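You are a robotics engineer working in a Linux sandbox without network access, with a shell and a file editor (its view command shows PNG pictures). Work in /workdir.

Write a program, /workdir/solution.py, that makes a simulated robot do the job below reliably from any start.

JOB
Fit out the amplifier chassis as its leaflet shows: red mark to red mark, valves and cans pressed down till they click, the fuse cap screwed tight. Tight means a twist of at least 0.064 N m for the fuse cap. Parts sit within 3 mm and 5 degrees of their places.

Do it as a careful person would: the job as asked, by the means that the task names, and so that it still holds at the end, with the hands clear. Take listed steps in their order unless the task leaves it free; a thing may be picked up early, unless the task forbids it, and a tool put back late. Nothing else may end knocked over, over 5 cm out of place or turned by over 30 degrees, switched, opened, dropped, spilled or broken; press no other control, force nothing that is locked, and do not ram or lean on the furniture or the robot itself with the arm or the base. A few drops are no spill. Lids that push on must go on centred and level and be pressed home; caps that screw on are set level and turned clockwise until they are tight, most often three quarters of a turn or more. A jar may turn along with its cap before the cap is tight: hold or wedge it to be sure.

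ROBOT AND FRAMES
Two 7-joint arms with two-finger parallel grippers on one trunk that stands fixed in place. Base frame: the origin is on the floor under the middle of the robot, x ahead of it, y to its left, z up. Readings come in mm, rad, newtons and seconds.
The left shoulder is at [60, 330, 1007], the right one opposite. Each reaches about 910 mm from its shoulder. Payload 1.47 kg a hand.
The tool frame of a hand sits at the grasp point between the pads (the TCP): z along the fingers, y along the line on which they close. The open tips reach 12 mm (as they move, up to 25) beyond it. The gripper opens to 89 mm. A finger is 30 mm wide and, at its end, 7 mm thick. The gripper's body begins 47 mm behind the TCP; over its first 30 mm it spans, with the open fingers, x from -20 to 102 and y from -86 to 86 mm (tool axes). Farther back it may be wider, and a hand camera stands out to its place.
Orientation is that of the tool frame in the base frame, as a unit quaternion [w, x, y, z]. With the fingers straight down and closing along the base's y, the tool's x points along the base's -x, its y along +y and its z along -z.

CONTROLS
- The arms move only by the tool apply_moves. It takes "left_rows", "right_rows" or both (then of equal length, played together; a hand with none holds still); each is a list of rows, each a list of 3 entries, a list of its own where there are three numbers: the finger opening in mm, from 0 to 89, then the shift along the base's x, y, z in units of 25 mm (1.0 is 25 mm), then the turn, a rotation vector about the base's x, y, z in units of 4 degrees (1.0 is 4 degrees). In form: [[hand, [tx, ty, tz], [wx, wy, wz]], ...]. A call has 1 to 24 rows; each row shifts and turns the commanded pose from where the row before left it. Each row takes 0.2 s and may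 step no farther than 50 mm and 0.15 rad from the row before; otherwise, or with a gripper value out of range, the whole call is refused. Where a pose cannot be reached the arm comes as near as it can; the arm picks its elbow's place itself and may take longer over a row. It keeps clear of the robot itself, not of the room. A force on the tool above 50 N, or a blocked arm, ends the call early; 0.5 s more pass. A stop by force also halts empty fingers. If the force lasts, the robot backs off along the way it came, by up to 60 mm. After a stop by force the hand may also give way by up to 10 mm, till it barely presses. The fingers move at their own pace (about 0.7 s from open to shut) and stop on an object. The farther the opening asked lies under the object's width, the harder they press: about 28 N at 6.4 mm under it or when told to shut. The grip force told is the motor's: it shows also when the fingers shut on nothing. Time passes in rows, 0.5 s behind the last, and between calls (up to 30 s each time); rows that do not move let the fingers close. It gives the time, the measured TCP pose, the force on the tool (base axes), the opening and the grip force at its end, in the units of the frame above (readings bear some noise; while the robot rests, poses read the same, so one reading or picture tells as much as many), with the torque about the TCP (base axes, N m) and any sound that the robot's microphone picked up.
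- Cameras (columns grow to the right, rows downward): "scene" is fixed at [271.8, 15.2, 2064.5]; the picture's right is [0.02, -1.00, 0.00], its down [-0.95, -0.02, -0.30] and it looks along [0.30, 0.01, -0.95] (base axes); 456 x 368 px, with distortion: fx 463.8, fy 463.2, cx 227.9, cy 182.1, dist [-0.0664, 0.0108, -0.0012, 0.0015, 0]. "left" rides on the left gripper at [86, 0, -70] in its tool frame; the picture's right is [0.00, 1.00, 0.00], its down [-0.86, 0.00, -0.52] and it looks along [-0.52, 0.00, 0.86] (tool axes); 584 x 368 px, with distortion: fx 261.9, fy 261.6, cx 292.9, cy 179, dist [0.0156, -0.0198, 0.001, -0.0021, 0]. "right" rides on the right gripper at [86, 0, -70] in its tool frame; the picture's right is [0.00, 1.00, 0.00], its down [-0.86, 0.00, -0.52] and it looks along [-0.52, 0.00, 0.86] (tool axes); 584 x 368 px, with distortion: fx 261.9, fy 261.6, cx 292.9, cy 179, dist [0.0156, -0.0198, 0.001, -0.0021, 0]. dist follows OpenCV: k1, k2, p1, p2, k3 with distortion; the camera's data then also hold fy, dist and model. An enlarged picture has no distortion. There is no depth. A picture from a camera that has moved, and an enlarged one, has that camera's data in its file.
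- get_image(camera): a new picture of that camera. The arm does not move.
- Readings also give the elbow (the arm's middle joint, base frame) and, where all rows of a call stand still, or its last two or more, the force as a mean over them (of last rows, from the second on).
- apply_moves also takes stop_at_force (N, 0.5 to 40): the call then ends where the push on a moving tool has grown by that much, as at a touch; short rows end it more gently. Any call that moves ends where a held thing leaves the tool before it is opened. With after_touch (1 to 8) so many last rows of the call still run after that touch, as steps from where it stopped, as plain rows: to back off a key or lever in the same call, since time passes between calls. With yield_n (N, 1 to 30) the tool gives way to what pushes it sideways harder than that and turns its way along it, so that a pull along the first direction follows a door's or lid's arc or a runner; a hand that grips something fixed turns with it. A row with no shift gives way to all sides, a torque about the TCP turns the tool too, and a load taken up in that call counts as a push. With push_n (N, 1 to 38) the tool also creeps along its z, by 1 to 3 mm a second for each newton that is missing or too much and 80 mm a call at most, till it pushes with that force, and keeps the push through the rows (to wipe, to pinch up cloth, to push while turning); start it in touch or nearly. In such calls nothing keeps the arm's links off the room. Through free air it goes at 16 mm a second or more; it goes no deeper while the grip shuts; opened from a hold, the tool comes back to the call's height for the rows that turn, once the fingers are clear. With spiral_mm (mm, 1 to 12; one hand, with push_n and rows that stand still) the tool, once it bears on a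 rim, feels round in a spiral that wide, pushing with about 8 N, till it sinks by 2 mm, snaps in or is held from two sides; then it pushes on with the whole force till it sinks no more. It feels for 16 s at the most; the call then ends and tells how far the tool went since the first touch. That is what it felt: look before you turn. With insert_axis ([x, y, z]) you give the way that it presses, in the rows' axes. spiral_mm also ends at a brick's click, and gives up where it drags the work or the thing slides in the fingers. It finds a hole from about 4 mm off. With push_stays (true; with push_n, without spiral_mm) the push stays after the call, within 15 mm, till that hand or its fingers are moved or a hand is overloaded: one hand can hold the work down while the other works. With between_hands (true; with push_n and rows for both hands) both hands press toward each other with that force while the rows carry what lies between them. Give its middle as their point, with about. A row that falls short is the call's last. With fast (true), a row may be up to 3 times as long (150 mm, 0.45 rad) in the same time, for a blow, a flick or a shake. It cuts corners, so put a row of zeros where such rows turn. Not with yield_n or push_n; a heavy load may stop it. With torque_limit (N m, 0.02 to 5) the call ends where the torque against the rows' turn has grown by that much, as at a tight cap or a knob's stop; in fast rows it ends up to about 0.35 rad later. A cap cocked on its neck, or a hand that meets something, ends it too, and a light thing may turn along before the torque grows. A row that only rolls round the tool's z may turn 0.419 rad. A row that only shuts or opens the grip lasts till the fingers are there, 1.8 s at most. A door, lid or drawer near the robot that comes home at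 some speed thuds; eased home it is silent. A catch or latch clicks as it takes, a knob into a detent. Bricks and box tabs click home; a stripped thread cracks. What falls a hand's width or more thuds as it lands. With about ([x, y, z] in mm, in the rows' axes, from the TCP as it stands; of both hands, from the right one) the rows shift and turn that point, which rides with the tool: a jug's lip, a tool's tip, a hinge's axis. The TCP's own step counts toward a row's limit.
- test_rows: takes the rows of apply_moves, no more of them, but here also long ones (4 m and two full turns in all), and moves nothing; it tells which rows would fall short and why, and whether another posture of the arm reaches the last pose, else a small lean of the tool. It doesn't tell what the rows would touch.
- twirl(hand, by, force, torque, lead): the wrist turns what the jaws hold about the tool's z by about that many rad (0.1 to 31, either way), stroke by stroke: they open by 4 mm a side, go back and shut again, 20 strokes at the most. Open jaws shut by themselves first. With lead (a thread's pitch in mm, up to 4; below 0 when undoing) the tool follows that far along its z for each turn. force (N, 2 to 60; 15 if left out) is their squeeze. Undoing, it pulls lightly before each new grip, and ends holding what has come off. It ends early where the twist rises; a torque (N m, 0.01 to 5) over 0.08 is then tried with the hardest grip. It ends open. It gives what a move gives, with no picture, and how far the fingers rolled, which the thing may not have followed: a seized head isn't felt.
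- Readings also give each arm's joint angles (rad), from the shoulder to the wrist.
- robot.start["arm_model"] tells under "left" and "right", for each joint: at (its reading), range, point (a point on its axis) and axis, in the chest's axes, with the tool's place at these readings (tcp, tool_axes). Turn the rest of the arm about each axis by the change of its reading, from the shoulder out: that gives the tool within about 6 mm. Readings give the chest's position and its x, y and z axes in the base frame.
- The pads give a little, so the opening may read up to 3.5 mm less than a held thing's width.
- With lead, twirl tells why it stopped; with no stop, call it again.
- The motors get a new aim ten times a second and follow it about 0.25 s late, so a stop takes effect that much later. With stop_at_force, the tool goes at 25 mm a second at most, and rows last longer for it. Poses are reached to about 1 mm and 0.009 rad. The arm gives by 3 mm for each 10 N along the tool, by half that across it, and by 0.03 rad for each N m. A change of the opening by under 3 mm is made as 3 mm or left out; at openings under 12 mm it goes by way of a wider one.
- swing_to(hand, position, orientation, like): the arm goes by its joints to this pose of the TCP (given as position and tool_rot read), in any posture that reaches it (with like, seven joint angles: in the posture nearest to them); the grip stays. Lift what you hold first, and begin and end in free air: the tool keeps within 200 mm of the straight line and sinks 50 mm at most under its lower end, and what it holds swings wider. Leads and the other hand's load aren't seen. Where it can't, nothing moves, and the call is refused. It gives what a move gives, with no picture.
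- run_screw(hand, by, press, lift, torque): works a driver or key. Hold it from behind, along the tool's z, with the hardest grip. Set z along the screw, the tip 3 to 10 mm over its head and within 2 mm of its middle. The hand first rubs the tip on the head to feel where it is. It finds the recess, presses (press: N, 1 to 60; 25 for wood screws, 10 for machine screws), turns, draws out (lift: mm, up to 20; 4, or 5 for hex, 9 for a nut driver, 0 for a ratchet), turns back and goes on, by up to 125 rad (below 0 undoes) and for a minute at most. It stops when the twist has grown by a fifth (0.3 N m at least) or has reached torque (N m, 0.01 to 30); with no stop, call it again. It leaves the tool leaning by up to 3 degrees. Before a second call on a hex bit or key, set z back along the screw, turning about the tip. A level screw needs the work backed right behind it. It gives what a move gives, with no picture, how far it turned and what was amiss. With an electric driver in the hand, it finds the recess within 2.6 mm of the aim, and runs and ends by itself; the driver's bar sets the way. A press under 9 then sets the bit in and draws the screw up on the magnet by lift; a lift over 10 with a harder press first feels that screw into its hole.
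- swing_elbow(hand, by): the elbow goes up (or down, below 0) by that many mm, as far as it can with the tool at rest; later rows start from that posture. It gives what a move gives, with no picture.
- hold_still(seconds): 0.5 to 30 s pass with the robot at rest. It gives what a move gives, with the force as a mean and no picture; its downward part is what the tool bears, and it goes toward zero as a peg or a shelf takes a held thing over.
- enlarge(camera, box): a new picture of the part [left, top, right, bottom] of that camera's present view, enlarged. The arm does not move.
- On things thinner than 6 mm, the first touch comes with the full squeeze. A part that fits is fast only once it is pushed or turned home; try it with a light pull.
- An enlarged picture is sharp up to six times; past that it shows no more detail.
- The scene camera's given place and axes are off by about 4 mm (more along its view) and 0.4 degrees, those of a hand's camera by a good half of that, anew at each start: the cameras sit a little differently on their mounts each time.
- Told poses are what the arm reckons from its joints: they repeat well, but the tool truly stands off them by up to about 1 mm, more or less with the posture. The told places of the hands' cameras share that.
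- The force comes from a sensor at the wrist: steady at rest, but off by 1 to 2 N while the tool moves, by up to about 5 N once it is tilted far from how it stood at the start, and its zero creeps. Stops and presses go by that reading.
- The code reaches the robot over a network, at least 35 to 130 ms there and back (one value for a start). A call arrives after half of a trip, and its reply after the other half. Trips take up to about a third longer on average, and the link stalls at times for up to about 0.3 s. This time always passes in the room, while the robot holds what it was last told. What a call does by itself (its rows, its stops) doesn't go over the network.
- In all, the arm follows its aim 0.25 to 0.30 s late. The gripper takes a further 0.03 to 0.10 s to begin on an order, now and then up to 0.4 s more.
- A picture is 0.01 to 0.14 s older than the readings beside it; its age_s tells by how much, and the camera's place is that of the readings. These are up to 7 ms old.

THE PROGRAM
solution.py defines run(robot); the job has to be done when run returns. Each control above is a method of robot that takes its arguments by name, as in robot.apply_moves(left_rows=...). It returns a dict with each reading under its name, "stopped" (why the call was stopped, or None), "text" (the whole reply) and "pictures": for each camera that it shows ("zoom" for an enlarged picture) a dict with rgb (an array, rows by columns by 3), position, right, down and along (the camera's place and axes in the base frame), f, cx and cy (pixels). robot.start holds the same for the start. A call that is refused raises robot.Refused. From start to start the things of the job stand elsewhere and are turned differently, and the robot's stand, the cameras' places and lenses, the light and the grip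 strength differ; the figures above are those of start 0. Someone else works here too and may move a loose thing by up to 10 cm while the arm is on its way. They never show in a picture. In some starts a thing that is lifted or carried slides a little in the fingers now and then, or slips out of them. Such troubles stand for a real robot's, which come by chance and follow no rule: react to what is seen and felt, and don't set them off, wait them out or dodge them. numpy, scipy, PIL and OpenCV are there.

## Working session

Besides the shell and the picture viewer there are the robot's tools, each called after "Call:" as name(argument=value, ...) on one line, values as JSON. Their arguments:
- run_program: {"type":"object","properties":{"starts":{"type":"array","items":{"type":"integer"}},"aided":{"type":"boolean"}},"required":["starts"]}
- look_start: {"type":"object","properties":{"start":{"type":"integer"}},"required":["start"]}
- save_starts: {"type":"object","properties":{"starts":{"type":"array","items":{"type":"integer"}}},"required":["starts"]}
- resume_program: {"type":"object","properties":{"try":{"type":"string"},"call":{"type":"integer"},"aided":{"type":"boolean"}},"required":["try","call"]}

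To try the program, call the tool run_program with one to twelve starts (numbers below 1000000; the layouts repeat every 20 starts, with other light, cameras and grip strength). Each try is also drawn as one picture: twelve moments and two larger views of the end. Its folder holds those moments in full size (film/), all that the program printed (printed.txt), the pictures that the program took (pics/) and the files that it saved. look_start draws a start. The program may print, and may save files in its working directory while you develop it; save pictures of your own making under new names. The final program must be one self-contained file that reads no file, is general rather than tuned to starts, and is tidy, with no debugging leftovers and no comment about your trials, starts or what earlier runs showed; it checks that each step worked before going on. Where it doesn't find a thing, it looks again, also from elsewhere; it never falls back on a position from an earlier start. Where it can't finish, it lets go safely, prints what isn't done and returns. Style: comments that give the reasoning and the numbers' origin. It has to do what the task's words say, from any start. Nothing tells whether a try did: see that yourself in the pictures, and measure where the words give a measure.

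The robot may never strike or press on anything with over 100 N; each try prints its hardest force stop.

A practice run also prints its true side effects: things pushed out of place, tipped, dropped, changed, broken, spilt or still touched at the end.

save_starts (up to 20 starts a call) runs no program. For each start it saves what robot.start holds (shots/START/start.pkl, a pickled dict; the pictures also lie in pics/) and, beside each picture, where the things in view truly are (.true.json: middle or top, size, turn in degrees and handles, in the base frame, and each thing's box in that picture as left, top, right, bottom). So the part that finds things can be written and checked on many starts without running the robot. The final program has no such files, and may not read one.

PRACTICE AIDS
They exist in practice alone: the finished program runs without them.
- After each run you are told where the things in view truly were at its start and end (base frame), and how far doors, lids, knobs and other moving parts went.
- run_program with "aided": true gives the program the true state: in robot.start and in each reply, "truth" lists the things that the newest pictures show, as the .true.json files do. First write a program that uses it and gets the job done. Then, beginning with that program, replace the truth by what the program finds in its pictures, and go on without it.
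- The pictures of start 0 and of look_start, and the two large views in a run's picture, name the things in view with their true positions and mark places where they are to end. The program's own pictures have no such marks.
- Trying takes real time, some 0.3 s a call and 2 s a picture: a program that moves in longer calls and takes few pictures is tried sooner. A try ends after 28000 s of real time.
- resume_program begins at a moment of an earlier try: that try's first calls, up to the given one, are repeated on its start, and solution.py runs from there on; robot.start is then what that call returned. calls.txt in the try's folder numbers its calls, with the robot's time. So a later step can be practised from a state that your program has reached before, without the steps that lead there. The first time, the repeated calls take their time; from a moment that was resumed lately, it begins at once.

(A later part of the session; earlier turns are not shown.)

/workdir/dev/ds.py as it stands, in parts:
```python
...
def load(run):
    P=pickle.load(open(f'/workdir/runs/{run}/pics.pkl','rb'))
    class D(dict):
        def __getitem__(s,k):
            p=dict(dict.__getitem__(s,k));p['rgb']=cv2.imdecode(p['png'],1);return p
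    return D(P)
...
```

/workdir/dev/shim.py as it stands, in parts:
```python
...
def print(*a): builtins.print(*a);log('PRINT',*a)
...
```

Call:
run_program(starts=[44,45,46,47,48,49,50,51,52,53,54,55])

```text
start 44: the program ran to its end; ended at 645 s after 404 calls; force stops 0; side effects: none; picture: runs/030_start44/film.png
truly, at the start (base frame, mm): fuse middle [608.0, -254.0, 764.0], turned -90.0 degrees; small valve middle [608.0, 321.0, 779.0], turned -90.0 degrees; small valve middle [608.0, 261.0, 779.0], turned -50.0 degrees; small valve middle [608.0, 201.0, 779.0], turned -125.0 degrees; small valve middle [678.0, 321.0, 779.0], turned -75.0 degrees; screening can middle [773.0, -239.0, 774.0], turned -90.0 degrees; screening can middle [773.0, -304.0, 774.0], turned -90.0 degrees; screening can middle [693.0, -269.0, 774.0], turned -90.0 degrees; screening can middle [693.0, -334.0, 774.0], turned -90.0 degrees; power valve middle [783.0, 316.0, 803.0], turned -120.0 degrees; power valve middle [763.0, 241.0, 803.0], turned -65.0 degrees; rectifier valve middle [683.0, 206.0, 792.0], turned -45.0 degrees; fuse cap middle [608.0, -324.0, 761.0], turned -90.0 degrees; amplifier chassis middle [678.0, -14.0, 803.0], turned -90.0 degrees
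truly, at the end (base frame, mm): small valve middle [628.0, 121.0, 828.0], turned -91.0 degrees; small valve middle [628.0, 66.0, 828.0], turned -91.0 degrees; small valve middle [628.0, 11.0, 828.0], turned -90.0 degrees; small valve middle [628.0, -44.0, 828.0], turned -90.0 degrees; screening can middle [628.0, 121.0, 834.0], turned -90.0 degrees; screening can middle [628.0, 66.0, 834.0], turned -90.0 degrees; screening can middle [628.0, 11.0, 834.0], turned -90.0 degrees; screening can middle [628.0, -44.0, 834.0], turned -90.0 degrees; power valve middle [718.0, 20.0, 853.0], turned -90.0 degrees; power valve middle [718.0, -48.0, 853.0], turned -90.0 degrees; rectifier valve middle [638.0, -150.0, 842.0], turned -91.0 degrees; fuse cap middle [623.0, -96.0, 827.0], turned -90.0 degrees
All parts are fitted.

start 45: the program ran to its end; ended at 740 s after 441 calls; force stops 0; side effects: none; picture: runs/030_start45/film.png
truly, at the start (base frame, mm): fuse middle [608.0, -254.0, 764.0], turned -90.0 degrees; small valve middle [608.0, 321.0, 779.0], turned -90.0 degrees; small valve middle [608.0, 261.0, 779.0], turned -50.0 degrees; small valve middle [608.0, 201.0, 779.0], turned -125.0 degrees; small valve middle [678.0, 321.0, 779.0], turned -75.0 degrees; screening can middle [773.0, -239.0, 774.0], turned -90.0 degrees; screening can middle [773.0, -304.0, 774.0], turned -90.0 degrees; screening can middle [693.0, -269.0, 774.0], turned -90.0 degrees; screening can middle [693.0, -334.0, 774.0], turned -90.0 degrees; power valve middle [783.0, 316.0, 803.0], turned -120.0 degrees; power valve middle [763.0, 241.0, 803.0], turned -65.0 degrees; rectifier valve middle [683.0, 206.0, 792.0], turned -45.0 degrees; fuse cap middle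 [608.0, -324.0, 761.0], turned -90.0 degrees; amplifier chassis middle [678.0, -14.0, 803.0], turned -90.0 degrees
truly, at the end (base frame, mm): small valve middle [628.0, 120.0, 828.0], turned -92.0 degrees; small valve middle [628.0, 66.0, 828.0], turned -91.0 degrees; small valve middle [628.0, 11.0, 828.0], turned -91.0 degrees; screening can middle [628.0, 121.0, 834.0], turned 171.0 degrees; screening can middle [628.0, 66.0, 834.0], turned -90.0 degrees; screening can middle [628.0, 11.0, 834.0], turned -90.0 degrees; screening can middle [628.0, -44.0, 834.0], turned -90.0 degrees; power valve middle [718.0, 20.0, 853.0], turned -91.0 degrees; power valve middle [718.0, -48.0, 853.0], turned -90.0 degrees; rectifier valve middle [638.0, -150.0, 841.0], turned -91.0 degrees; fuse cap middle [623.0, -96.0, 827.0], turned -91.0 degrees
Looking again: the screening can is no longer where it was.
All parts are fitted.

start 46: the program ran to its end; ended at 651 s after 409 calls; force stops 0; side effects: none; picture: runs/030_start46/film.png
truly, at the start (base frame, mm): fuse middle [608.0, -254.0, 764.0], turned -90.0 degrees; small valve middle [608.0, 321.0, 779.0], turned -90.0 degrees; small valve middle [608.0, 261.0, 779.0], turned -50.0 degrees; small valve middle [608.0, 201.0, 779.0], turned -125.0 degrees; small valve middle [678.0, 321.0, 779.0], turned -75.0 degrees; screening can middle [773.0, -239.0, 774.0], turned -90.0 degrees; screening can middle [773.0, -304.0, 774.0], turned -90.0 degrees; screening can middle [693.0, -269.0, 774.0], turned -90.0 degrees; screening can middle [693.0, -334.0, 774.0], turned -90.0 degrees; power valve middle [783.0, 316.0, 803.0], turned -120.0 degrees; power valve middle [763.0, 241.0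, 803.0], turned -65.0 degrees; rectifier valve middle [683.0, 206.0, 792.0], turned -45.0 degrees; fuse cap middle [608.0, -324.0, 761.0], turned -90.0 degrees
truly, at the end (base frame, mm): small valve middle [628.0, 121.0, 828.0], turned -91.0 degrees; small valve middle [628.0, 66.0, 828.0], turned -91.0 degrees; small valve middle [628.0, 11.0, 828.0], turned -91.0 degrees; small valve middle [628.0, -44.0, 828.0], turned -90.0 degrees; screening can middle [628.0, 121.0, 834.0], turned -90.0 degrees; screening can middle [628.0, 66.0, 834.0], turned -91.0 degrees; screening can middle [628.0, 11.0, 834.0], turned -90.0 degrees; screening can middle [628.0, -44.0, 834.0], turned -90.0 degrees; power valve middle [718.0, 20.0, 853.0], turned -90.0 degrees; power valve middle [719.0, -48.0, 853.0], turned -90.0 degrees; rectifier valve middle [638.0, -150.0, 842.0], turned -91.0 degrees; fuse cap middle [623.0, -96.0, 827.0], turned -89.0 degrees
All parts are fitted.

start 47: the program ran to its end; ended at 691 s after 413 calls; force stops 0; side effects: none; picture: runs/030_start47/film.png
truly, at the start (base frame, mm): fuse middle [608.0, -254.0, 764.0], turned -90.0 degrees; small valve middle [608.0, 321.0, 779.0], turned -90.0 degrees; small valve middle [608.0, 261.0, 779.0], turned -50.0 degrees; small valve middle [608.0, 201.0, 779.0], turned -125.0 degrees; small valve middle [678.0, 321.0, 779.0], turned -75.0 degrees; screening can middle [773.0, -239.0, 774.0], turned -90.0 degrees; screening can middle [773.0, -304.0, 774.0], turned -90.0 degrees; screening can middle [693.0, -269.0, 774.0], turned -90.0 degrees; screening can middle [693.0, -334.0, 774.0], turned -90.0 degrees; power valve middle [783.0, 316.0, 803.0], turned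 -120.0 degrees; power valve middle [763.0, 241.0, 803.0], turned -65.0 degrees; rectifier valve middle [683.0, 206.0, 792.0], turned -45.0 degrees; fuse cap middle [608.0, -324.0, 761.0], turned -90.0 degrees
truly, at the end (base frame, mm): small valve middle [628.0, 121.0, 828.0], turned -91.0 degrees; small valve middle [628.0, 66.0, 828.0], turned -91.0 degrees; small valve middle [628.0, 11.0, 828.0], turned -90.0 degrees; screening can middle [628.0, 121.0, 834.0], turned -90.0 degrees; screening can middle [628.0, 66.0, 834.0], turned -91.0 degrees; screening can middle [628.0, 11.0, 834.0], turned -90.0 degrees; screening can middle [628.0, -44.0, 834.0], turned -95.0 degrees; power valve middle [719.0, 20.0, 853.0], turned -91.0 degrees; power valve middle [718.0, -48.0, 853.0], turned -91.0 degrees; rectifier valve middle [638.0, -150.0, 842.0], turned -91.0 degrees; fuse cap middle [623.0, -96.0, 827.0], turned -91.0 degrees
Looking again: the screening can is no longer where it was.
All parts are fitted.

start 48: the program ran to its end; ended at 649 s after 405 calls; force stops 0; side effects: none; picture: runs/030_start48/film.png
truly, at the start (base frame, mm): fuse middle [608.0, -254.0, 764.0], turned -90.0 degrees; small valve middle [608.0, 321.0, 779.0], turned -90.0 degrees; small valve middle [608.0, 261.0, 779.0], turned -50.0 degrees; small valve middle [608.0, 201.0, 779.0], turned -125.0 degrees; small valve middle [678.0, 321.0, 779.0], turned -75.0 degrees; screening can middle [773.0, -239.0, 774.0], turned -90.0 degrees; screening can middle [773.0, -304.0, 774.0], turned -90.0 degrees; screening can middle [693.0, -269.0, 774.0], turned -90.0 degrees; screening can middle [693.0, -334.0, 774.0], turned -90.0 degrees; power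 valve middle [783.0, 316.0, 803.0], turned -120.0 degrees; power valve middle [763.0, 241.0, 803.0], turned -65.0 degrees; rectifier valve middle [683.0, 206.0, 792.0], turned -45.0 degrees; fuse cap middle [608.0, -324.0, 761.0], turned -90.0 degrees
truly, at the end (base frame, mm): small valve middle [629.0, 121.0, 828.0], turned -91.0 degrees; small valve middle [628.0, 66.0, 828.0], turned -91.0 degrees; small valve middle [628.0, 11.0, 828.0], turned -90.0 degrees; screening can middle [628.0, 121.0, 834.0], turned -90.0 degrees; screening can middle [628.0, 66.0, 834.0], turned -90.0 degrees; screening can middle [628.0, 11.0, 834.0], turned -90.0 degrees; screening can middle [628.0, -44.0, 834.0], turned -90.0 degrees; power valve middle [718.0, 20.0, 853.0], turned -91.0 degrees; power valve middle [718.0, -48.0, 853.0], turned -90.0 degrees; rectifier valve middle [638.0, -150.0, 841.0], turned -91.0 degrees; fuse cap middle [623.0, -96.0, 827.0], turned -90.0 degrees
All parts are fitted.

start 49: the program ran to its end; ended at 624 s after 404 calls; force stops 0; side effects: none; picture: runs/030_start49/film.png
truly, at the start (base frame, mm): fuse middle [608.0, -254.0, 764.0], turned -90.0 degrees; small valve middle [608.0, 321.0, 779.0], turned -90.0 degrees; small valve middle [608.0, 261.0, 779.0], turned -50.0 degrees; small valve middle [608.0, 201.0, 779.0], turned -125.0 degrees; small valve middle [678.0, 321.0, 779.0], turned -75.0 degrees; screening can middle [773.0, -239.0, 774.0], turned -90.0 degrees; screening can middle [773.0, -304.0, 774.0], turned -90.0 degrees; screening can middle [693.0, -269.0, 774.0], turned -90.0 degrees; screening can middle [693.0, -334.0, 774.0], turned -90.0 degrees; power valve middle [783.0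, 316.0, 803.0], turned -120.0 degrees; power valve middle [763.0, 241.0, 803.0], turned -65.0 degrees; rectifier valve middle [683.0, 206.0, 792.0], turned -45.0 degrees; fuse cap middle [608.0, -324.0, 761.0], turned -90.0 degrees; amplifier chassis middle [678.0, -14.0, 803.0], turned -90.0 degrees; amplifier board middle [698.0, -14.0, 751.0], turned -90.0 degrees
truly, at the end (base frame, mm): fuse middle [623.0, -96.0, 818.0], turned -95.0 degrees; small valve middle [629.0, 121.0, 828.0], turned -91.0 degrees; small valve middle [628.0, 66.0, 828.0], turned -91.0 degrees; small valve middle [628.0, 11.0, 828.0], turned -90.0 degrees; small valve middle [628.0, -44.0, 828.0], turned -90.0 degrees; screening can middle [628.0, 121.0, 834.0], turned -90.0 degrees; screening can middle [628.0, 66.0, 834.0], turned -90.0 degrees; screening can middle [628.0, 11.0, 834.0], turned -90.0 degrees; screening can middle [628.0, -44.0, 834.0], turned -90.0 degrees; power valve middle [718.0, 20.0, 853.0], turned -90.0 degrees; power valve middle [718.0, -48.0, 853.0], turned -91.0 degrees; rectifier valve middle [638.0, -150.0, 842.0], turned -91.0 degrees; fuse cap middle [623.0, -96.0, 827.0], turned -90.0 degrees
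All parts are fitted.

start 50: the program ran to its end; ended at 662 s after 414 calls; force stops 0; side effects: none; picture: runs/030_start50/film.png
truly, at the start (base frame, mm): fuse middle [608.0, -254.0, 764.0], turned -90.0 degrees; small valve middle [608.0, 321.0, 779.0], turned -90.0 degrees; small valve middle [608.0, 261.0, 779.0], turned -50.0 degrees; small valve middle [608.0, 201.0, 779.0], turned -125.0 degrees; small valve middle [678.0, 321.0, 779.0], turned -75.0 degrees; screening can middle [773.0, -239.0, 774.0], turned -90.0 degrees; screening can middle [773.0, -304.0, 774.0], turned -90.0 degrees; screening can middle [693.0, -269.0, 774.0], turned -90.0 degrees; screening can middle [693.0, -334.0, 774.0], turned -90.0 degrees; power valve middle [783.0, 316.0, 803.0], turned -120.0 degrees; power valve middle [763.0, 241.0, 803.0], turned -65.0 degrees; rectifier valve middle [683.0, 206.0, 792.0], turned -45.0 degrees; fuse cap middle [608.0, -324.0, 761.0], turned -90.0 degrees; amplifier chassis middle [678.0, -14.0, 803.0], turned -90.0 degrees; amplifier board middle [698.0, -14.0, 751.0], turned -90.0 degrees
truly, at the end (base frame, mm): fuse middle [623.0, -96.0, 818.0], turned -96.0 degrees; small valve middle [628.0, 121.0, 828.0], turned -91.0 degrees; small valve middle [628.0, 66.0, 828.0], turned -90.0 degrees; small valve middle [628.0, 11.0, 828.0], turned -90.0 degrees; screening can middle [628.0, 121.0, 834.0], turned -90.0 degrees; screening can middle [628.0, 66.0, 834.0], turned -90.0 degrees; screening can middle [628.0, 11.0, 834.0], turned -90.0 degrees; screening can middle [628.0, -44.0, 834.0], turned -90.0 degrees; power valve middle [718.0, 20.0, 853.0], turned -90.0 degrees; power valve middle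 [718.0, -48.0, 853.0], turned -90.0 degrees; rectifier valve middle [638.0, -150.0, 842.0], turned -90.0 degrees; fuse cap middle [623.0, -96.0, 827.0], turned -90.0 degrees
All parts are fitted.

start 51: the program ran to its end; ended at 689 s after 427 calls; force stops 0; side effects: none; picture: runs/030_start51/film.png
truly, at the start (base frame, mm): fuse middle [608.0, -254.0, 764.0], turned -90.0 degrees; small valve middle [608.0, 321.0, 779.0], turned -90.0 degrees; small valve middle [608.0, 261.0, 779.0], turned -50.0 degrees; small valve middle [608.0, 201.0, 779.0], turned -125.0 degrees; small valve middle [678.0, 321.0, 779.0], turned -75.0 degrees; screening can middle [773.0, -239.0, 774.0], turned -90.0 degrees; screening can middle [773.0, -304.0, 774.0], turned -90.0 degrees; screening can middle [693.0, -269.0, 774.0], turned -90.0 degrees; screening can middle [693.0, -334.0, 774.0], turned -90.0 degrees; power valve middle [783.0, 316.0, 803.0], turned -120.0 degrees; power valve middle [763.0, 241.0, 803.0], turned -65.0 degrees; rectifier valve middle [683.0, 206.0, 792.0], turned -45.0 degrees; fuse cap middle [608.0, -324.0, 761.0], turned -90.0 degrees
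truly, at the end (base frame, mm): small valve middle [628.0, 121.0, 828.0], turned -91.0 degrees; small valve middle [628.0, 66.0, 828.0], turned -91.0 degrees; small valve middle [628.0, 11.0, 828.0], turned -91.0 degrees; screening can middle [628.0, 121.0, 834.0], turned -89.0 degrees; screening can middle [628.0, 66.0, 834.0], turned -95.0 degrees; screening can middle [628.0, 11.0, 834.0], turned -95.0 degrees; screening can middle [628.0, -44.0, 834.0], turned -91.0 degrees; power valve middle [718.0, 20.0, 852.0], turned -90.0 degrees; power valve middle [718.0, -48.0, 853.0], turned -91.0 degrees; rectifier valve middle [638.0, -150.0, 842.0], turned -91.0 degrees; fuse cap middle [623.0, -96.0, 827.0], turned -91.0 degrees
All parts are fitted.

start 52: the program ran to its end; ended at 657 s after 415 calls; force stops 0; side effects: none; picture: runs/030_start52/film.png
truly, at the start (base frame, mm): fuse middle [608.0, -254.0, 764.0], turned -90.0 degrees; small valve middle [608.0, 321.0, 779.0], turned -90.0 degrees; small valve middle [608.0, 261.0, 779.0], turned -50.0 degrees; small valve middle [608.0, 201.0, 779.0], turned -125.0 degrees; small valve middle [678.0, 321.0, 779.0], turned -75.0 degrees; screening can middle [773.0, -239.0, 774.0], turned -90.0 degrees; screening can middle [773.0, -304.0, 774.0], turned -90.0 degrees; screening can middle [693.0, -269.0, 774.0], turned -90.0 degrees; screening can middle [693.0, -334.0, 774.0], turned -90.0 degrees; power valve middle [783.0, 316.0, 803.0], turned -120.0 degrees; power valve middle [763.0, 241.0, 803.0], turned -65.0 degrees; rectifier valve middle [683.0, 206.0, 792.0], turned -45.0 degrees; fuse cap middle [608.0, -324.0, 761.0], turned -90.0 degrees; amplifier chassis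 middle [678.0, -14.0, 803.0], turned -90.0 degrees
truly, at the end (base frame, mm): small valve middle [629.0, 121.0, 828.0], turned -92.0 degrees; small valve middle [628.0, 66.0, 828.0], turned -91.0 degrees; small valve middle [628.0, 11.0, 828.0], turned -90.0 degrees; small valve middle [628.0, -44.0, 828.0], turned -90.0 degrees; screening can middle [628.0, 121.0, 834.0], turned -89.0 degrees; screening can middle [628.0, 66.0, 834.0], turned -90.0 degrees; screening can middle [628.0, 11.0, 834.0], turned -90.0 degrees; screening can middle [628.0, -44.0, 834.0], turned -90.0 degrees; power valve middle [718.0, 20.0, 853.0], turned -90.0 degrees; power valve middle [718.0, -48.0, 853.0], turned -90.0 degrees; rectifier valve middle [638.0, -150.0, 842.0], turned -91.0 degrees; fuse cap middle [623.0, -96.0, 827.0], turned -90.0 degrees
All parts are fitted.

start 53: the program ran to its end; ended at 657 s after 405 calls; force stops 0; side effects: none; picture: runs/030_start53/film.png
truly, at the start (base frame, mm): fuse middle [608.0, -254.0, 764.0], turned -90.0 degrees; small valve middle [608.0, 321.0, 779.0], turned -90.0 degrees; small valve middle [608.0, 261.0, 779.0], turned -50.0 degrees; small valve middle [608.0, 201.0, 779.0], turned -125.0 degrees; small valve middle [678.0, 321.0, 779.0], turned -75.0 degrees; screening can middle [773.0, -239.0, 774.0], turned -90.0 degrees; screening can middle [773.0, -304.0, 774.0], turned -90.0 degrees; screening can middle [693.0, -269.0, 774.0], turned -90.0 degrees; screening can middle [693.0, -334.0, 774.0], turned -90.0 degrees; power valve middle [783.0, 316.0, 803.0], turned -120.0 degrees; power valve middle [763.0, 241.0, 803.0], turned -65.0 degrees; rectifier valve middle [683.0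, 206.0, 792.0], turned -45.0 degrees; fuse cap middle [608.0, -324.0, 761.0], turned -90.0 degrees
truly, at the end (base frame, mm): small valve middle [628.0, 121.0, 828.0], turned -91.0 degrees; small valve middle [628.0, 66.0, 828.0], turned -91.0 degrees; small valve middle [628.0, 11.0, 828.0], turned -91.0 degrees; small valve middle [628.0, -44.0, 828.0], turned -90.0 degrees; screening can middle [628.0, 121.0, 834.0], turned -89.0 degrees; screening can middle [628.0, 66.0, 834.0], turned -90.0 degrees; screening can middle [628.0, 11.0, 834.0], turned -90.0 degrees; screening can middle [628.0, -44.0, 834.0], turned -97.0 degrees; power valve middle [718.0, 20.0, 853.0], turned -90.0 degrees; power valve middle [718.0, -48.0, 853.0], turned -90.0 degrees; rectifier valve middle [638.0, -150.0, 841.0], turned -91.0 degrees; fuse cap middle [623.0, -96.0, 827.0], turned -91.0 degrees
All parts are fitted.

start 54: the program ran to its end; ended at 658 s after 394 calls; force stops 0; side effects: none; picture: runs/030_start54/film.png
truly, at the start (base frame, mm): fuse middle [608.0, -254.0, 764.0], turned -90.0 degrees; small valve middle [608.0, 321.0, 779.0], turned -90.0 degrees; small valve middle [608.0, 261.0, 779.0], turned -50.0 degrees; small valve middle [608.0, 201.0, 779.0], turned -125.0 degrees; small valve middle [678.0, 321.0, 779.0], turned -75.0 degrees; screening can middle [773.0, -239.0, 774.0], turned -90.0 degrees; screening can middle [773.0, -304.0, 774.0], turned -90.0 degrees; screening can middle [693.0, -269.0, 774.0], turned -90.0 degrees; screening can middle [693.0, -334.0, 774.0], turned -90.0 degrees; power valve middle [783.0, 316.0, 803.0], turned -120.0 degrees; power valve middle [763.0, 241.0, 803.0], turned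 -65.0 degrees; rectifier valve middle [683.0, 206.0, 792.0], turned -45.0 degrees; fuse cap middle [608.0, -324.0, 761.0], turned -90.0 degrees; amplifier chassis middle [678.0, -14.0, 803.0], turned -90.0 degrees; amplifier board middle [698.0, -14.0, 751.0], turned -90.0 degrees
truly, at the end (base frame, mm): fuse middle [623.0, -97.0, 818.0], turned -95.0 degrees; small valve middle [628.0, 121.0, 828.0], turned -91.0 degrees; small valve middle [628.0, 66.0, 828.0], turned -91.0 degrees; small valve middle [628.0, 11.0, 828.0], turned -91.0 degrees; screening can middle [628.0, 121.0, 834.0], turned -89.0 degrees; screening can middle [628.0, 66.0, 834.0], turned -90.0 degrees; screening can middle [628.0, 11.0, 834.0], turned -90.0 degrees; screening can middle [628.0, -44.0, 834.0], turned -91.0 degrees; power valve middle [718.0, 20.0, 853.0], turned -91.0 degrees; power valve middle [718.0, -48.0, 853.0], turned -91.0 degrees; rectifier valve middle [638.0, -150.0, 842.0], turned -90.0 degrees; fuse cap middle [623.0, -96.0, 827.0], turned -90.0 degrees
All parts are fitted.

start 55: the program ran to its end; ended at 634 s after 405 calls; force stops 0; side effects: none; picture: runs/030_start55/film.png
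truly, at the start (base frame, mm): fuse middle [608.0, -254.0, 764.0], turned -90.0 degrees; small valve middle [608.0, 321.0, 779.0], turned -90.0 degrees; small valve middle [608.0, 261.0, 779.0], turned -50.0 degrees; small valve middle [608.0, 201.0, 779.0], turned -125.0 degrees; small valve middle [678.0, 321.0, 779.0], turned -75.0 degrees; screening can middle [773.0, -239.0, 774.0], turned -90.0 degrees; screening can middle [773.0, -304.0, 774.0], turned -90.0 degrees; screening can middle [693.0, -269.0, 774.0], turned -90.0 degrees; screening can middle [693.0, -334.0, 774.0], turned -90.0 degrees; power valve middle [783.0, 316.0, 803.0], turned -120.0 degrees; power valve middle [763.0, 241.0, 803.0], turned -65.0 degrees; rectifier valve middle [683.0, 206.0, 792.0], turned -45.0 degrees; fuse cap middle [608.0, -324.0, 761.0], turned -90.0 degrees; amplifier chassis middle [678.0, -14.0, 803.0], turned -90.0 degrees; amplifier board middle [698.0, -14.0, 751.0], turned -90.0 degrees
truly, at the end (base frame, mm): fuse middle [623.0, -97.0, 818.0], turned -96.0 degrees; small valve middle [628.0, 121.0, 828.0], turned -91.0 degrees; small valve middle [628.0, 66.0, 828.0], turned -92.0 degrees; small valve middle [628.0, 11.0, 828.0], turned -90.0 degrees; small valve middle [628.0, -44.0, 828.0], turned -91.0 degrees; screening can middle [628.0, 121.0, 834.0], turned -90.0 degrees; screening can middle [628.0, 66.0, 834.0], turned -90.0 degrees; screening can middle [628.0, 11.0, 834.0], turned -90.0 degrees; screening can middle [628.0, -44.0, 834.0], turned -90.0 degrees; power valve middle [718.0, 20.0, 853.0], turned -90.0 degrees; power valve middle [718.0, -48.0, 853.0], turned -90.0 degrees; rectifier valve middle [638.0, -150.0, 842.0], turned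 -91.0 degrees; fuse cap middle [623.0, -96.0, 827.0], turned -91.0 degrees
All parts are fitted.
```

```bash
cd /workdir/runs; head -5 030_start45/calls.txt | cut -c1-200; grep -c . 030_start45/calls.txt; grep -i -c "twirl" 030_*/calls.txt | tr '\n' ' '; echo; grep -il "spiral" 030_*/calls.txt; grep -ih "thud\|pop\|crack" 030_*/calls.txt | head; cat 030_start45/printed.txt; ls 030_start45/film; cmp ../solution.py ../dev/sol.py && echo same
```

```text
1 3.9 s swing_to
2 7.2 s swing_to
3 7.3 s enlarge
4 7.6 s enlarge
5 10.3 s swing_to
441
030_start44/calls.txt:1 030_start45/calls.txt:1 030_start46/calls.txt:1 030_start47/calls.txt:1 030_start48/calls.txt:1 030_start49/calls.txt:1 030_start50/calls.txt:1 030_start51/calls.txt:1 030_start52/calls.txt:1 030_start53/calls.txt:1 030_start54/calls.txt:1 030_start55/calls.txt:1 
Looking again: the screening can is no longer where it was.
All parts are fitted.
00_0s.png
01_23s.png
02_50s.png
03_73s.png
04_98s.png
05_140s.png
06_252s.png
07_314s.png
08_391s.png
09_485s.png
10_602s.png
11_740s.png
same
```

View /workdir/runs/030_start45/film.png

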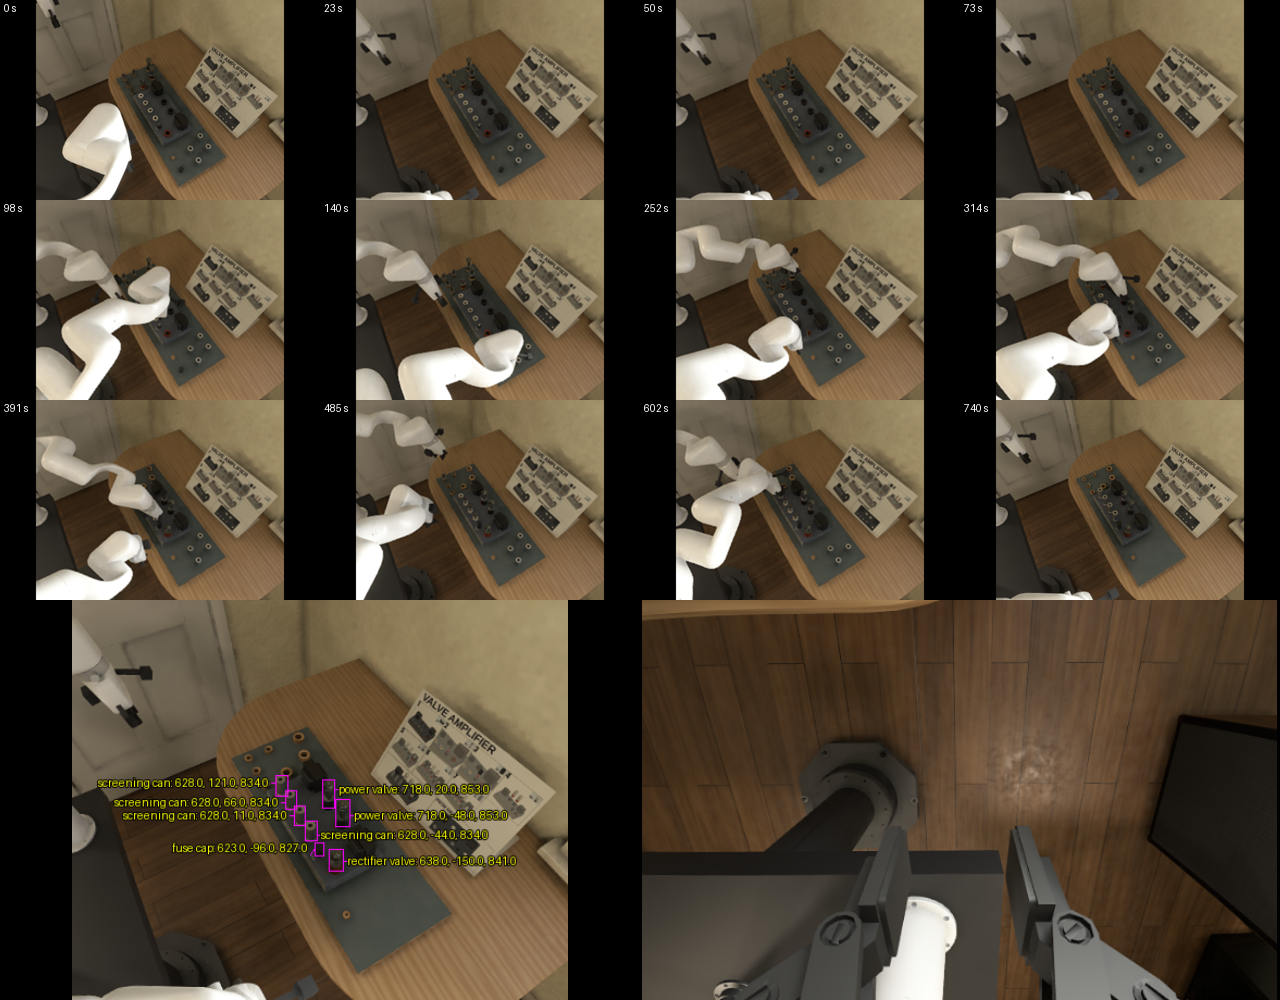

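```bash
cd /workdir && cmp solution.py dev/sol.py && echo same && wc -l solution.py && python -m py_compile solution.py && echo compiled && grep -nE "open\(|pickle|truth|imwrite|\.save\(|TODO|debug|start [0-9]" solution.py; ls runs | tail -15; for d in runs/030_*; do echo "== $d"; tail -n 4 $d/printed.txt; done
```

```text
same
1265 solution.py
compiled
028_start23
029_start0
029_start23
030_start44
030_start45
030_start46
030_start47
030_start48
030_start49
030_start50
030_start51
030_start52
030_start53
030_start54
030_start55
== runs/030_start44
All parts are fitted.
== runs/030_start45
Looking again: the screening can is no longer where it was.
All parts are fitted.
== runs/030_start46
All parts are fitted.
== runs/030_start47
Looking again: the screening can is no longer where it was.
All parts are fitted.
== runs/030_start48
All parts are fitted.
== runs/030_start49
All parts are fitted.
== runs/030_start50
All parts are fitted.
== runs/030_start51
All parts are fitted.
== runs/030_start52
All parts are fitted.
== runs/030_start53
All parts are fitted.
== runs/030_start54
All parts are fitted.
== runs/030_start55
All parts are fitted.
```

```bash
cd /workdir && ls runs/030_start45 runs/030_start45/film | head -50; ls start0/pics; f=$(ls shots/5/pics/*scene*.true.json 2>/dev/null | head -1); echo $f; python - <<'E'
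import json,glob
fs=sorted(glob.glob('/workdir/shots/*/pics/*scene*.true.json'))
print(len(fs))
d=json.load(open(fs[0]))
items=d if isinstance(d,list) else d.get('things',d)
for t in (items if isinstance(items,list) else items.items()):
    print(str(t)[:400])
E
```

```text
runs/030_start45:
calls.txt
film
film.png
pics
printed.txt
solution.py

runs/030_start45/film:
00_0s.png
01_23s.png
02_50s.png
03_73s.png
04_98s.png
05_140s.png
06_252s.png
07_314s.png
08_391s.png
09_485s.png
10_602s.png
11_740s.png
000_left.json
000_left.png
000_right.json
000_right.png
000_scene.json
000_scene.png
shots/5/pics/000_scene.true.json
20
{'name': 'fuse', 'centre': [608.0, -254.0, 764.0], 'size': [6.0, 6.0, 32.0], 'yaw': -90.0, 'tilt': 0, 'foot_top_z': [748.0, 780.0]}
{'name': 'small valve', 'centre': [608.0, 321.0, 779.0], 'size': [21.0, 21.0, 56.0], 'yaw': -90.0, 'tilt': 0, 'foot_top_z': [751.0, 807.0], 'box': [120, 200, 129, 210]}
{'name': 'small valve', 'centre': [608.0, 261.0, 779.0], 'size': [21.0, 21.0, 56.0], 'yaw': -50.0, 'tilt': 0, 'foot_top_z': [751.0, 807.0], 'box': [140, 200, 149, 210]}
{'name': 'small valve', 'centre': [608.0, 201.0, 779.0], 'size': [21.0, 21.0, 56.0], 'yaw': -125.0, 'tilt': 0, 'foot_top_z': [751.0, 807.0], 'box': [161, 201, 170, 211]}
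{'name': 'small valve', 'centre': [678.0, 321.0, 779.0], 'size': [21.0, 21.0, 56.0], 'yaw': -75.0, 'tilt': 0, 'foot_top_z': [751.0, 807.0], 'box': [121, 176, 131, 187]}
{'name': 'screening can', 'centre': [773.0, -239.0, 774.0], 'size': [27.0, 27.0, 53.0], 'yaw': -90.0, 'tilt': 0, 'foot_top_z': [748.0, 801.0], 'box': [311, 150, 323, 164]}
{'name': 'screening can', 'centre': [773.0, -304.0, 774.0], 'size': [27.0, 27.0, 53.0], 'yaw': -90.0, 'tilt': 0, 'foot_top_z': [748.0, 801.0], 'box': [331, 150, 345, 165]}
{'name': 'screening can', 'centre': [693.0, -269.0, 774.0], 'size': [27.0, 27.0, 53.0], 'yaw': -90.0, 'tilt': 0, 'foot_top_z': [748.0, 801.0], 'box': [321, 175, 334, 190]}
{'name': 'screening can', 'centre': [693.0, -334.0, 774.0], 'size': [27.0, 27.0, 53.0], 'yaw': -90.0, 'tilt': 0, 'foot_top_z': [748.0, 801.0], 'box': [343, 176, 356, 190]}
{'name': 'power valve', 'centre': [783.0, 316.0, 803.0], 'size': [32.0, 32.0, 103.0], 'yaw': -120.0, 'tilt': 0, 'foot_top_z': [752.0, 855.0], 'box': [121, 135, 138, 155]}
{'name': 'power valve', 'centre': [763.0, 241.0, 803.0], 'size': [32.0, 32.0, 103.0], 'yaw': -65.0, 'tilt': 0, 'foot_top_z': [752.0, 855.0], 'box': [147, 142, 162, 162]}
{'name': 'rectifier valve', 'centre': [683.0, 206.0, 792.0], 'size': [30.0, 30.0, 81.0], 'yaw': -45.0, 'tilt': 0, 'foot_top_z': [752.0, 833.0], 'box': [159, 172, 171, 188]}
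{'name': 'fuse cap', 'centre': [608.0, -324.0, 761.0], 'size': [23.0, 23.0, 26.0], 'yaw': -90.0, 'tilt': 0, 'foot_top_z': [748.0, 774.0], 'box': [341, 207, 351, 217]}
```

View /workdir/runs/030_start45/film.png

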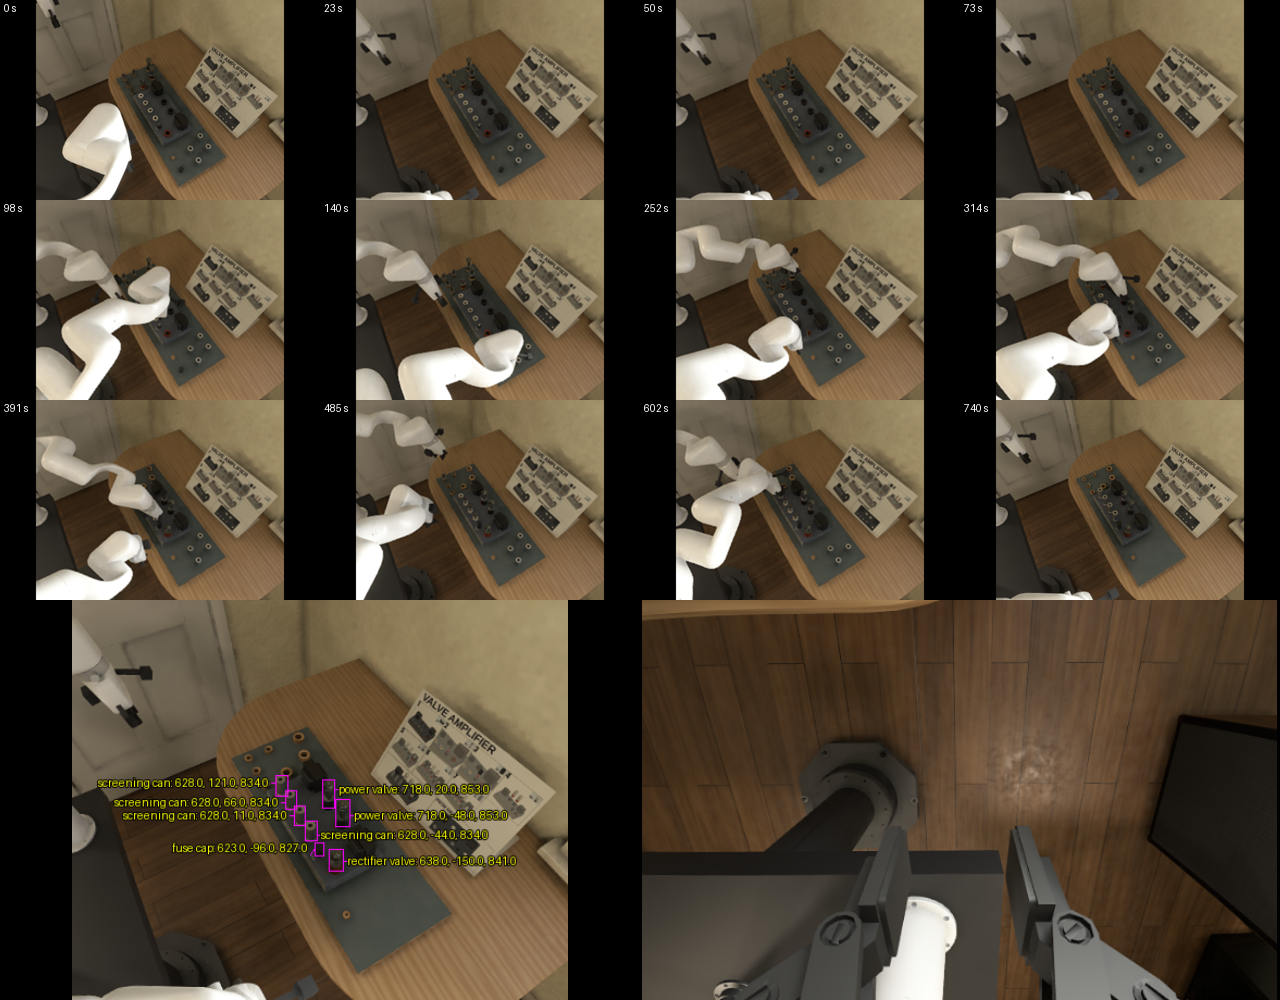

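```bash
cd /workdir && ls runs/030_start45/pics | wc -l; ls runs/030_start45/pics | grep png | tail -40; tail -n 60 runs/030_start45/calls.txt | cut -c1-170; ls dev | head -80
```

```text
248
317_zoom.png
326_zoom.png
328_zoom.png
332_zoom.png
335_zoom.png
345_zoom.png
352_zoom.png
355_zoom.png
360_zoom.png
361_zoom.png
362_zoom.png
363_zoom.png
364_zoom.png
365_zoom.png
366_zoom.png
367_zoom.png
368_zoom.png
369_zoom.png
374_zoom.png
377_zoom.png
383_zoom.png
385_zoom.png
389_zoom.png
391_zoom.png
402_zoom.png
406_zoom.png
409_zoom.png
416_zoom.png
418_zoom.png
428_zoom.png
432_zoom.png
435_zoom.png
443_zoom.png
445_zoom.png
455_zoom.png
459_zoom.png
463_zoom.png
469_zoom.png
471_zoom.png
481_zoom.png
382 647.1 s apply_moves
383 649.2 s apply_moves
384 650.3 s apply_moves
385 651.7 s apply_moves
386 651.9 s enlarge
387 657.9 s swing_to
388 660.3 s swing_to
389 662.4 s apply_moves
390 662.6 s enlarge
391 663.5 s apply_moves
392 666.9 s apply_moves
393 667.1 s enlarge
394 668.0 s apply_moves
395 669.3 s apply_moves
396 670.6 s apply_moves
397 672.1 s apply_moves
398 674.3 s apply_moves
399 677.0 s apply_moves
400 677.2 s enlarge
401 679.4 s swing_to
402 679.5 s enlarge
403 680.6 s apply_moves
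404 681.4 s apply_moves
405 682.3 s apply_moves
406 686.2 s apply_moves
407 688.1 s apply_moves
408 689.8 s apply_moves
409 691.9 s apply_moves
410 693.0 s apply_moves
411 694.2 s apply_moves
412 694.4 s enlarge
413 698.0 s swing_to
414 699.7 s swing_to
415 700.9 s apply_moves
416 701.1 s enlarge
417 702.2 s apply_moves
418 705.7 s apply_moves
419 705.8 s enlarge
420 707.0 s apply_moves
421 708.2 s apply_moves
422 710.5 s apply_moves
423 712.9 s apply_moves
424 715.8 s apply_moves
425 715.9 s enlarge
426 718.1 s swing_to
427 718.2 s enlarge
428 719.5 s apply_moves
429 720.3 s apply_moves
430 721.4 s apply_moves
431 725.2 s apply_moves
432 726.9 s apply_moves
433 728.4 s apply_moves
434 730.5 s apply_moves
435 731.6 s apply_moves
436 733.0 s apply_moves
437 733.1 s enlarge
438 734.1 s apply_moves
439 735.0 s apply_moves
440 737.3 s swing_to
441 740.1 s swing_to
cal.pkl
ds.py
e1.py
e2.py
e3.py
e4.py
e5.py
e6.py
e7.py
e8.py
e8a.py
fitk.py
held.pkl
ik.py
kin.py
lib0.py
lib1.py
meas.py
mont.py
own.pkl
own.py
par.pkl
pl.sh
reach.py
rep.py
sc.pkl
shapes.py
shim.py
sol.py
sol_v1.py
sol_v2.py
sol_v3.py
sol_v4.py
sum7.py
sum8.py
surv.py
t1.py
t10.py
t11.py
t12.py
t13.py
t14.py
t15.py
t16.py
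t17.py
t18.py
t19.py
t2.py
t20.py
t21.py
t22.py
t23.py
t3.py
t4.py
t5.py
t6.py
t7.py
t8.py
t9.py
up.py
v2.py
vis.py
x1.py
x2.py
x3.py
x4.py
x5.py
x6.py
x7.py
```

```bash
cd /workdir && grep -n "def " solution.py | cut -c1-130; sed -n 1,40p solution.py
```

```text
43:def unit(v):
47:def heading(degrees):
53:def azimuth(v):
57:def wrap(degrees):
61:def turn(rotation_vector):
65:def angle_between(first, second):
70:def frame(axis, front):
76:def posture(side, lean=0, toward=None):
82:def on_chassis(chassis, local):
90:def column(foot, radius, height):
96:def block(*spans):
113:def edge(points, directions, contrast, line=False, vote=1):
117:def rim(radius, z, contrast=ANY, span=75, middle=0, line=False):
123:def flanks(radius, low, high, contrast=ANY, line=False):
131:def plain(radius, z):
137:def outline(*edges):
141:def stripe(radius, low=0.6, high=16.2, half_width=1.4):
151:def cork_ring(radius, height):
227:def valve_socket(name, top, radius, bore, colour):
262:    def __init__(self, picture):
271:    def correct(self, mount):
277:    def pixels(self, points):
281:    def shows(self, point, margin):
285:    def redness(self, points):
290:    def match(self, shape, feet, blur, axes=UP, fronts=None):
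320:def search(score, spread, coarse, fine=.2, first=1500, rounds=12):
334:def line_up(view, things, reach, plane=None, fine=.2):
341:    def score(offsets, blur):
349:def locate(view, shape, foot, reach):
355:def chassis_score(view, poses, blur):
359:def spot_chassis(view):
388:def refine_chassis(view, chassis):
397:def calibrate(views, chassis):
415:        def misfit(x):
429:def fit_pose(views, kind, foot, axes, spread, pivot=0):
435:    def poses(x):
440:    def score(x, blur):
453:def deviations(axes, shifts, turns):
461:def enlarge(robot, name, eye, axes, point, size):
473:def clearance(points, grasp, orientations, opening, aside):
497:    def __init__(self, robot, name):
512:    def read(self, reply):
525:    def wrist(self, p, R):
535:    def reaches(self, p, R):
540:    def play(self, steps, **options):
551:    def grip(self, opening):
555:    def glide(self, p, R, step, **options):
567:    def move(self, p, R=None, step=40, within=3):
579:    def move_to_height(self, z, **options):
582:    def lower(self, z, force, step=5):
586:    def enter(self, inside, end):
593:    def swing(self, p, R):
611:    def park(self):
615:    def give(self, force):
632:    def press(self, home, forces):
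637:        def aim_at(offset):
651:    def twirl(self, **options):
656:    def zoom(self, point, size):
661:    def viewpoint(self, point, back, distance=285, rise=145):
666:    def watching_sides(self, point):
670:    def look(self, point, back, size):
713:    def kind(self):
717:    def mark(self):
721:    def top(self):
725:    def hover(self):
728:    def pose(self, foot, mark):
733:    def tcp_height(self, foot_over_socket):
738:    def __init__(self, robot):
749:    def work(self):
774:    def scene_zoom(self, point, size):
777:    def sight_chassis(self, zoom, ahead):
785:    def find_chassis(self):
812:    def look_by_scene(self, point):
822:    def look_by_hand(self, point):
827:    def hands_for(self, point):
831:    def missing(self):
835:    def take_stock(self):
837:        def sought():
854:    def recognise(self, known):
864:    def rank(self, foot):
869:    def survey(self, look, kinds):
891:    def inspect(self, part):
923:    def fixed_points(self, without=None):
933:    def obstacles(self, part, socket=None):
941:    def rate(self, hand, points, grasp, orientations, opening, aside, enough):
952:    def plans(self, part, socket, hand, watcher):
988:    def choose(self, kind):
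1010:    def fit(self, task):
1028:    def sight_part(self, task, size, reach):
1039:    def pick(self, task):
1057:    def close(self, task):
1066:    def carry(self, task, foot, mark):
1088:    def watching_poses(self, task):
1095:    def socket_view(self, task, hand):
1101:    def anchored_view(self, task, hand):
1111:    def measure(self, task):
1133:    def align(self, task):
1146:    def insert(self, task):
1157:    def push(self, task, home):
1174:    def screw(self, task):
1188:    def let_go(self, task):
1203:    def withdraw(self, task):
1216:    def is_home(self, task):
1232:    def park(self):
1236:    def clear_hands(self):
1253:def run(robot):
"""Fit out the valve amplifier chassis in the order of its leaflet.

The scene camera finds the chassis and the loose parts, and each hand calibrates its own camera on
the sockets. Then, part by part, one hand carries the part to just above its socket while the other
hand's camera looks on from two sides. Part and socket are measured in the same pictures, so neither
the errors of cameras and arms nor a slip in the fingers enter the alignment. The part is pressed or
screwed home, released and looked at once more.

Lengths are in mm and forces in N. Azimuths and leans are in degrees, rotation vectors in rad.
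"""
from collections import Counter
from contextlib import suppress
from dataclasses import dataclass, replace
from itertools import permutations, product

import cv2
import numpy as np
from scipy.optimize import least_squares, linear_sum_assignment
from scipy.spatial.transform import Rotation


class Trouble(Exception):
    """A step cannot be finished; the text says why."""


class PartLost(Trouble):
    """The part is not where it was seen, or no longer in the fingers."""


class ChassisLost(Trouble):
    """A socket is not where it was seen."""


class Misfit(Trouble):
    """A can goes all the way down but does not click on this socket."""


# ---------------------------------------------------------------------------------------- geometry

UP = np.array([0.0, 0.0, 1.0])
```

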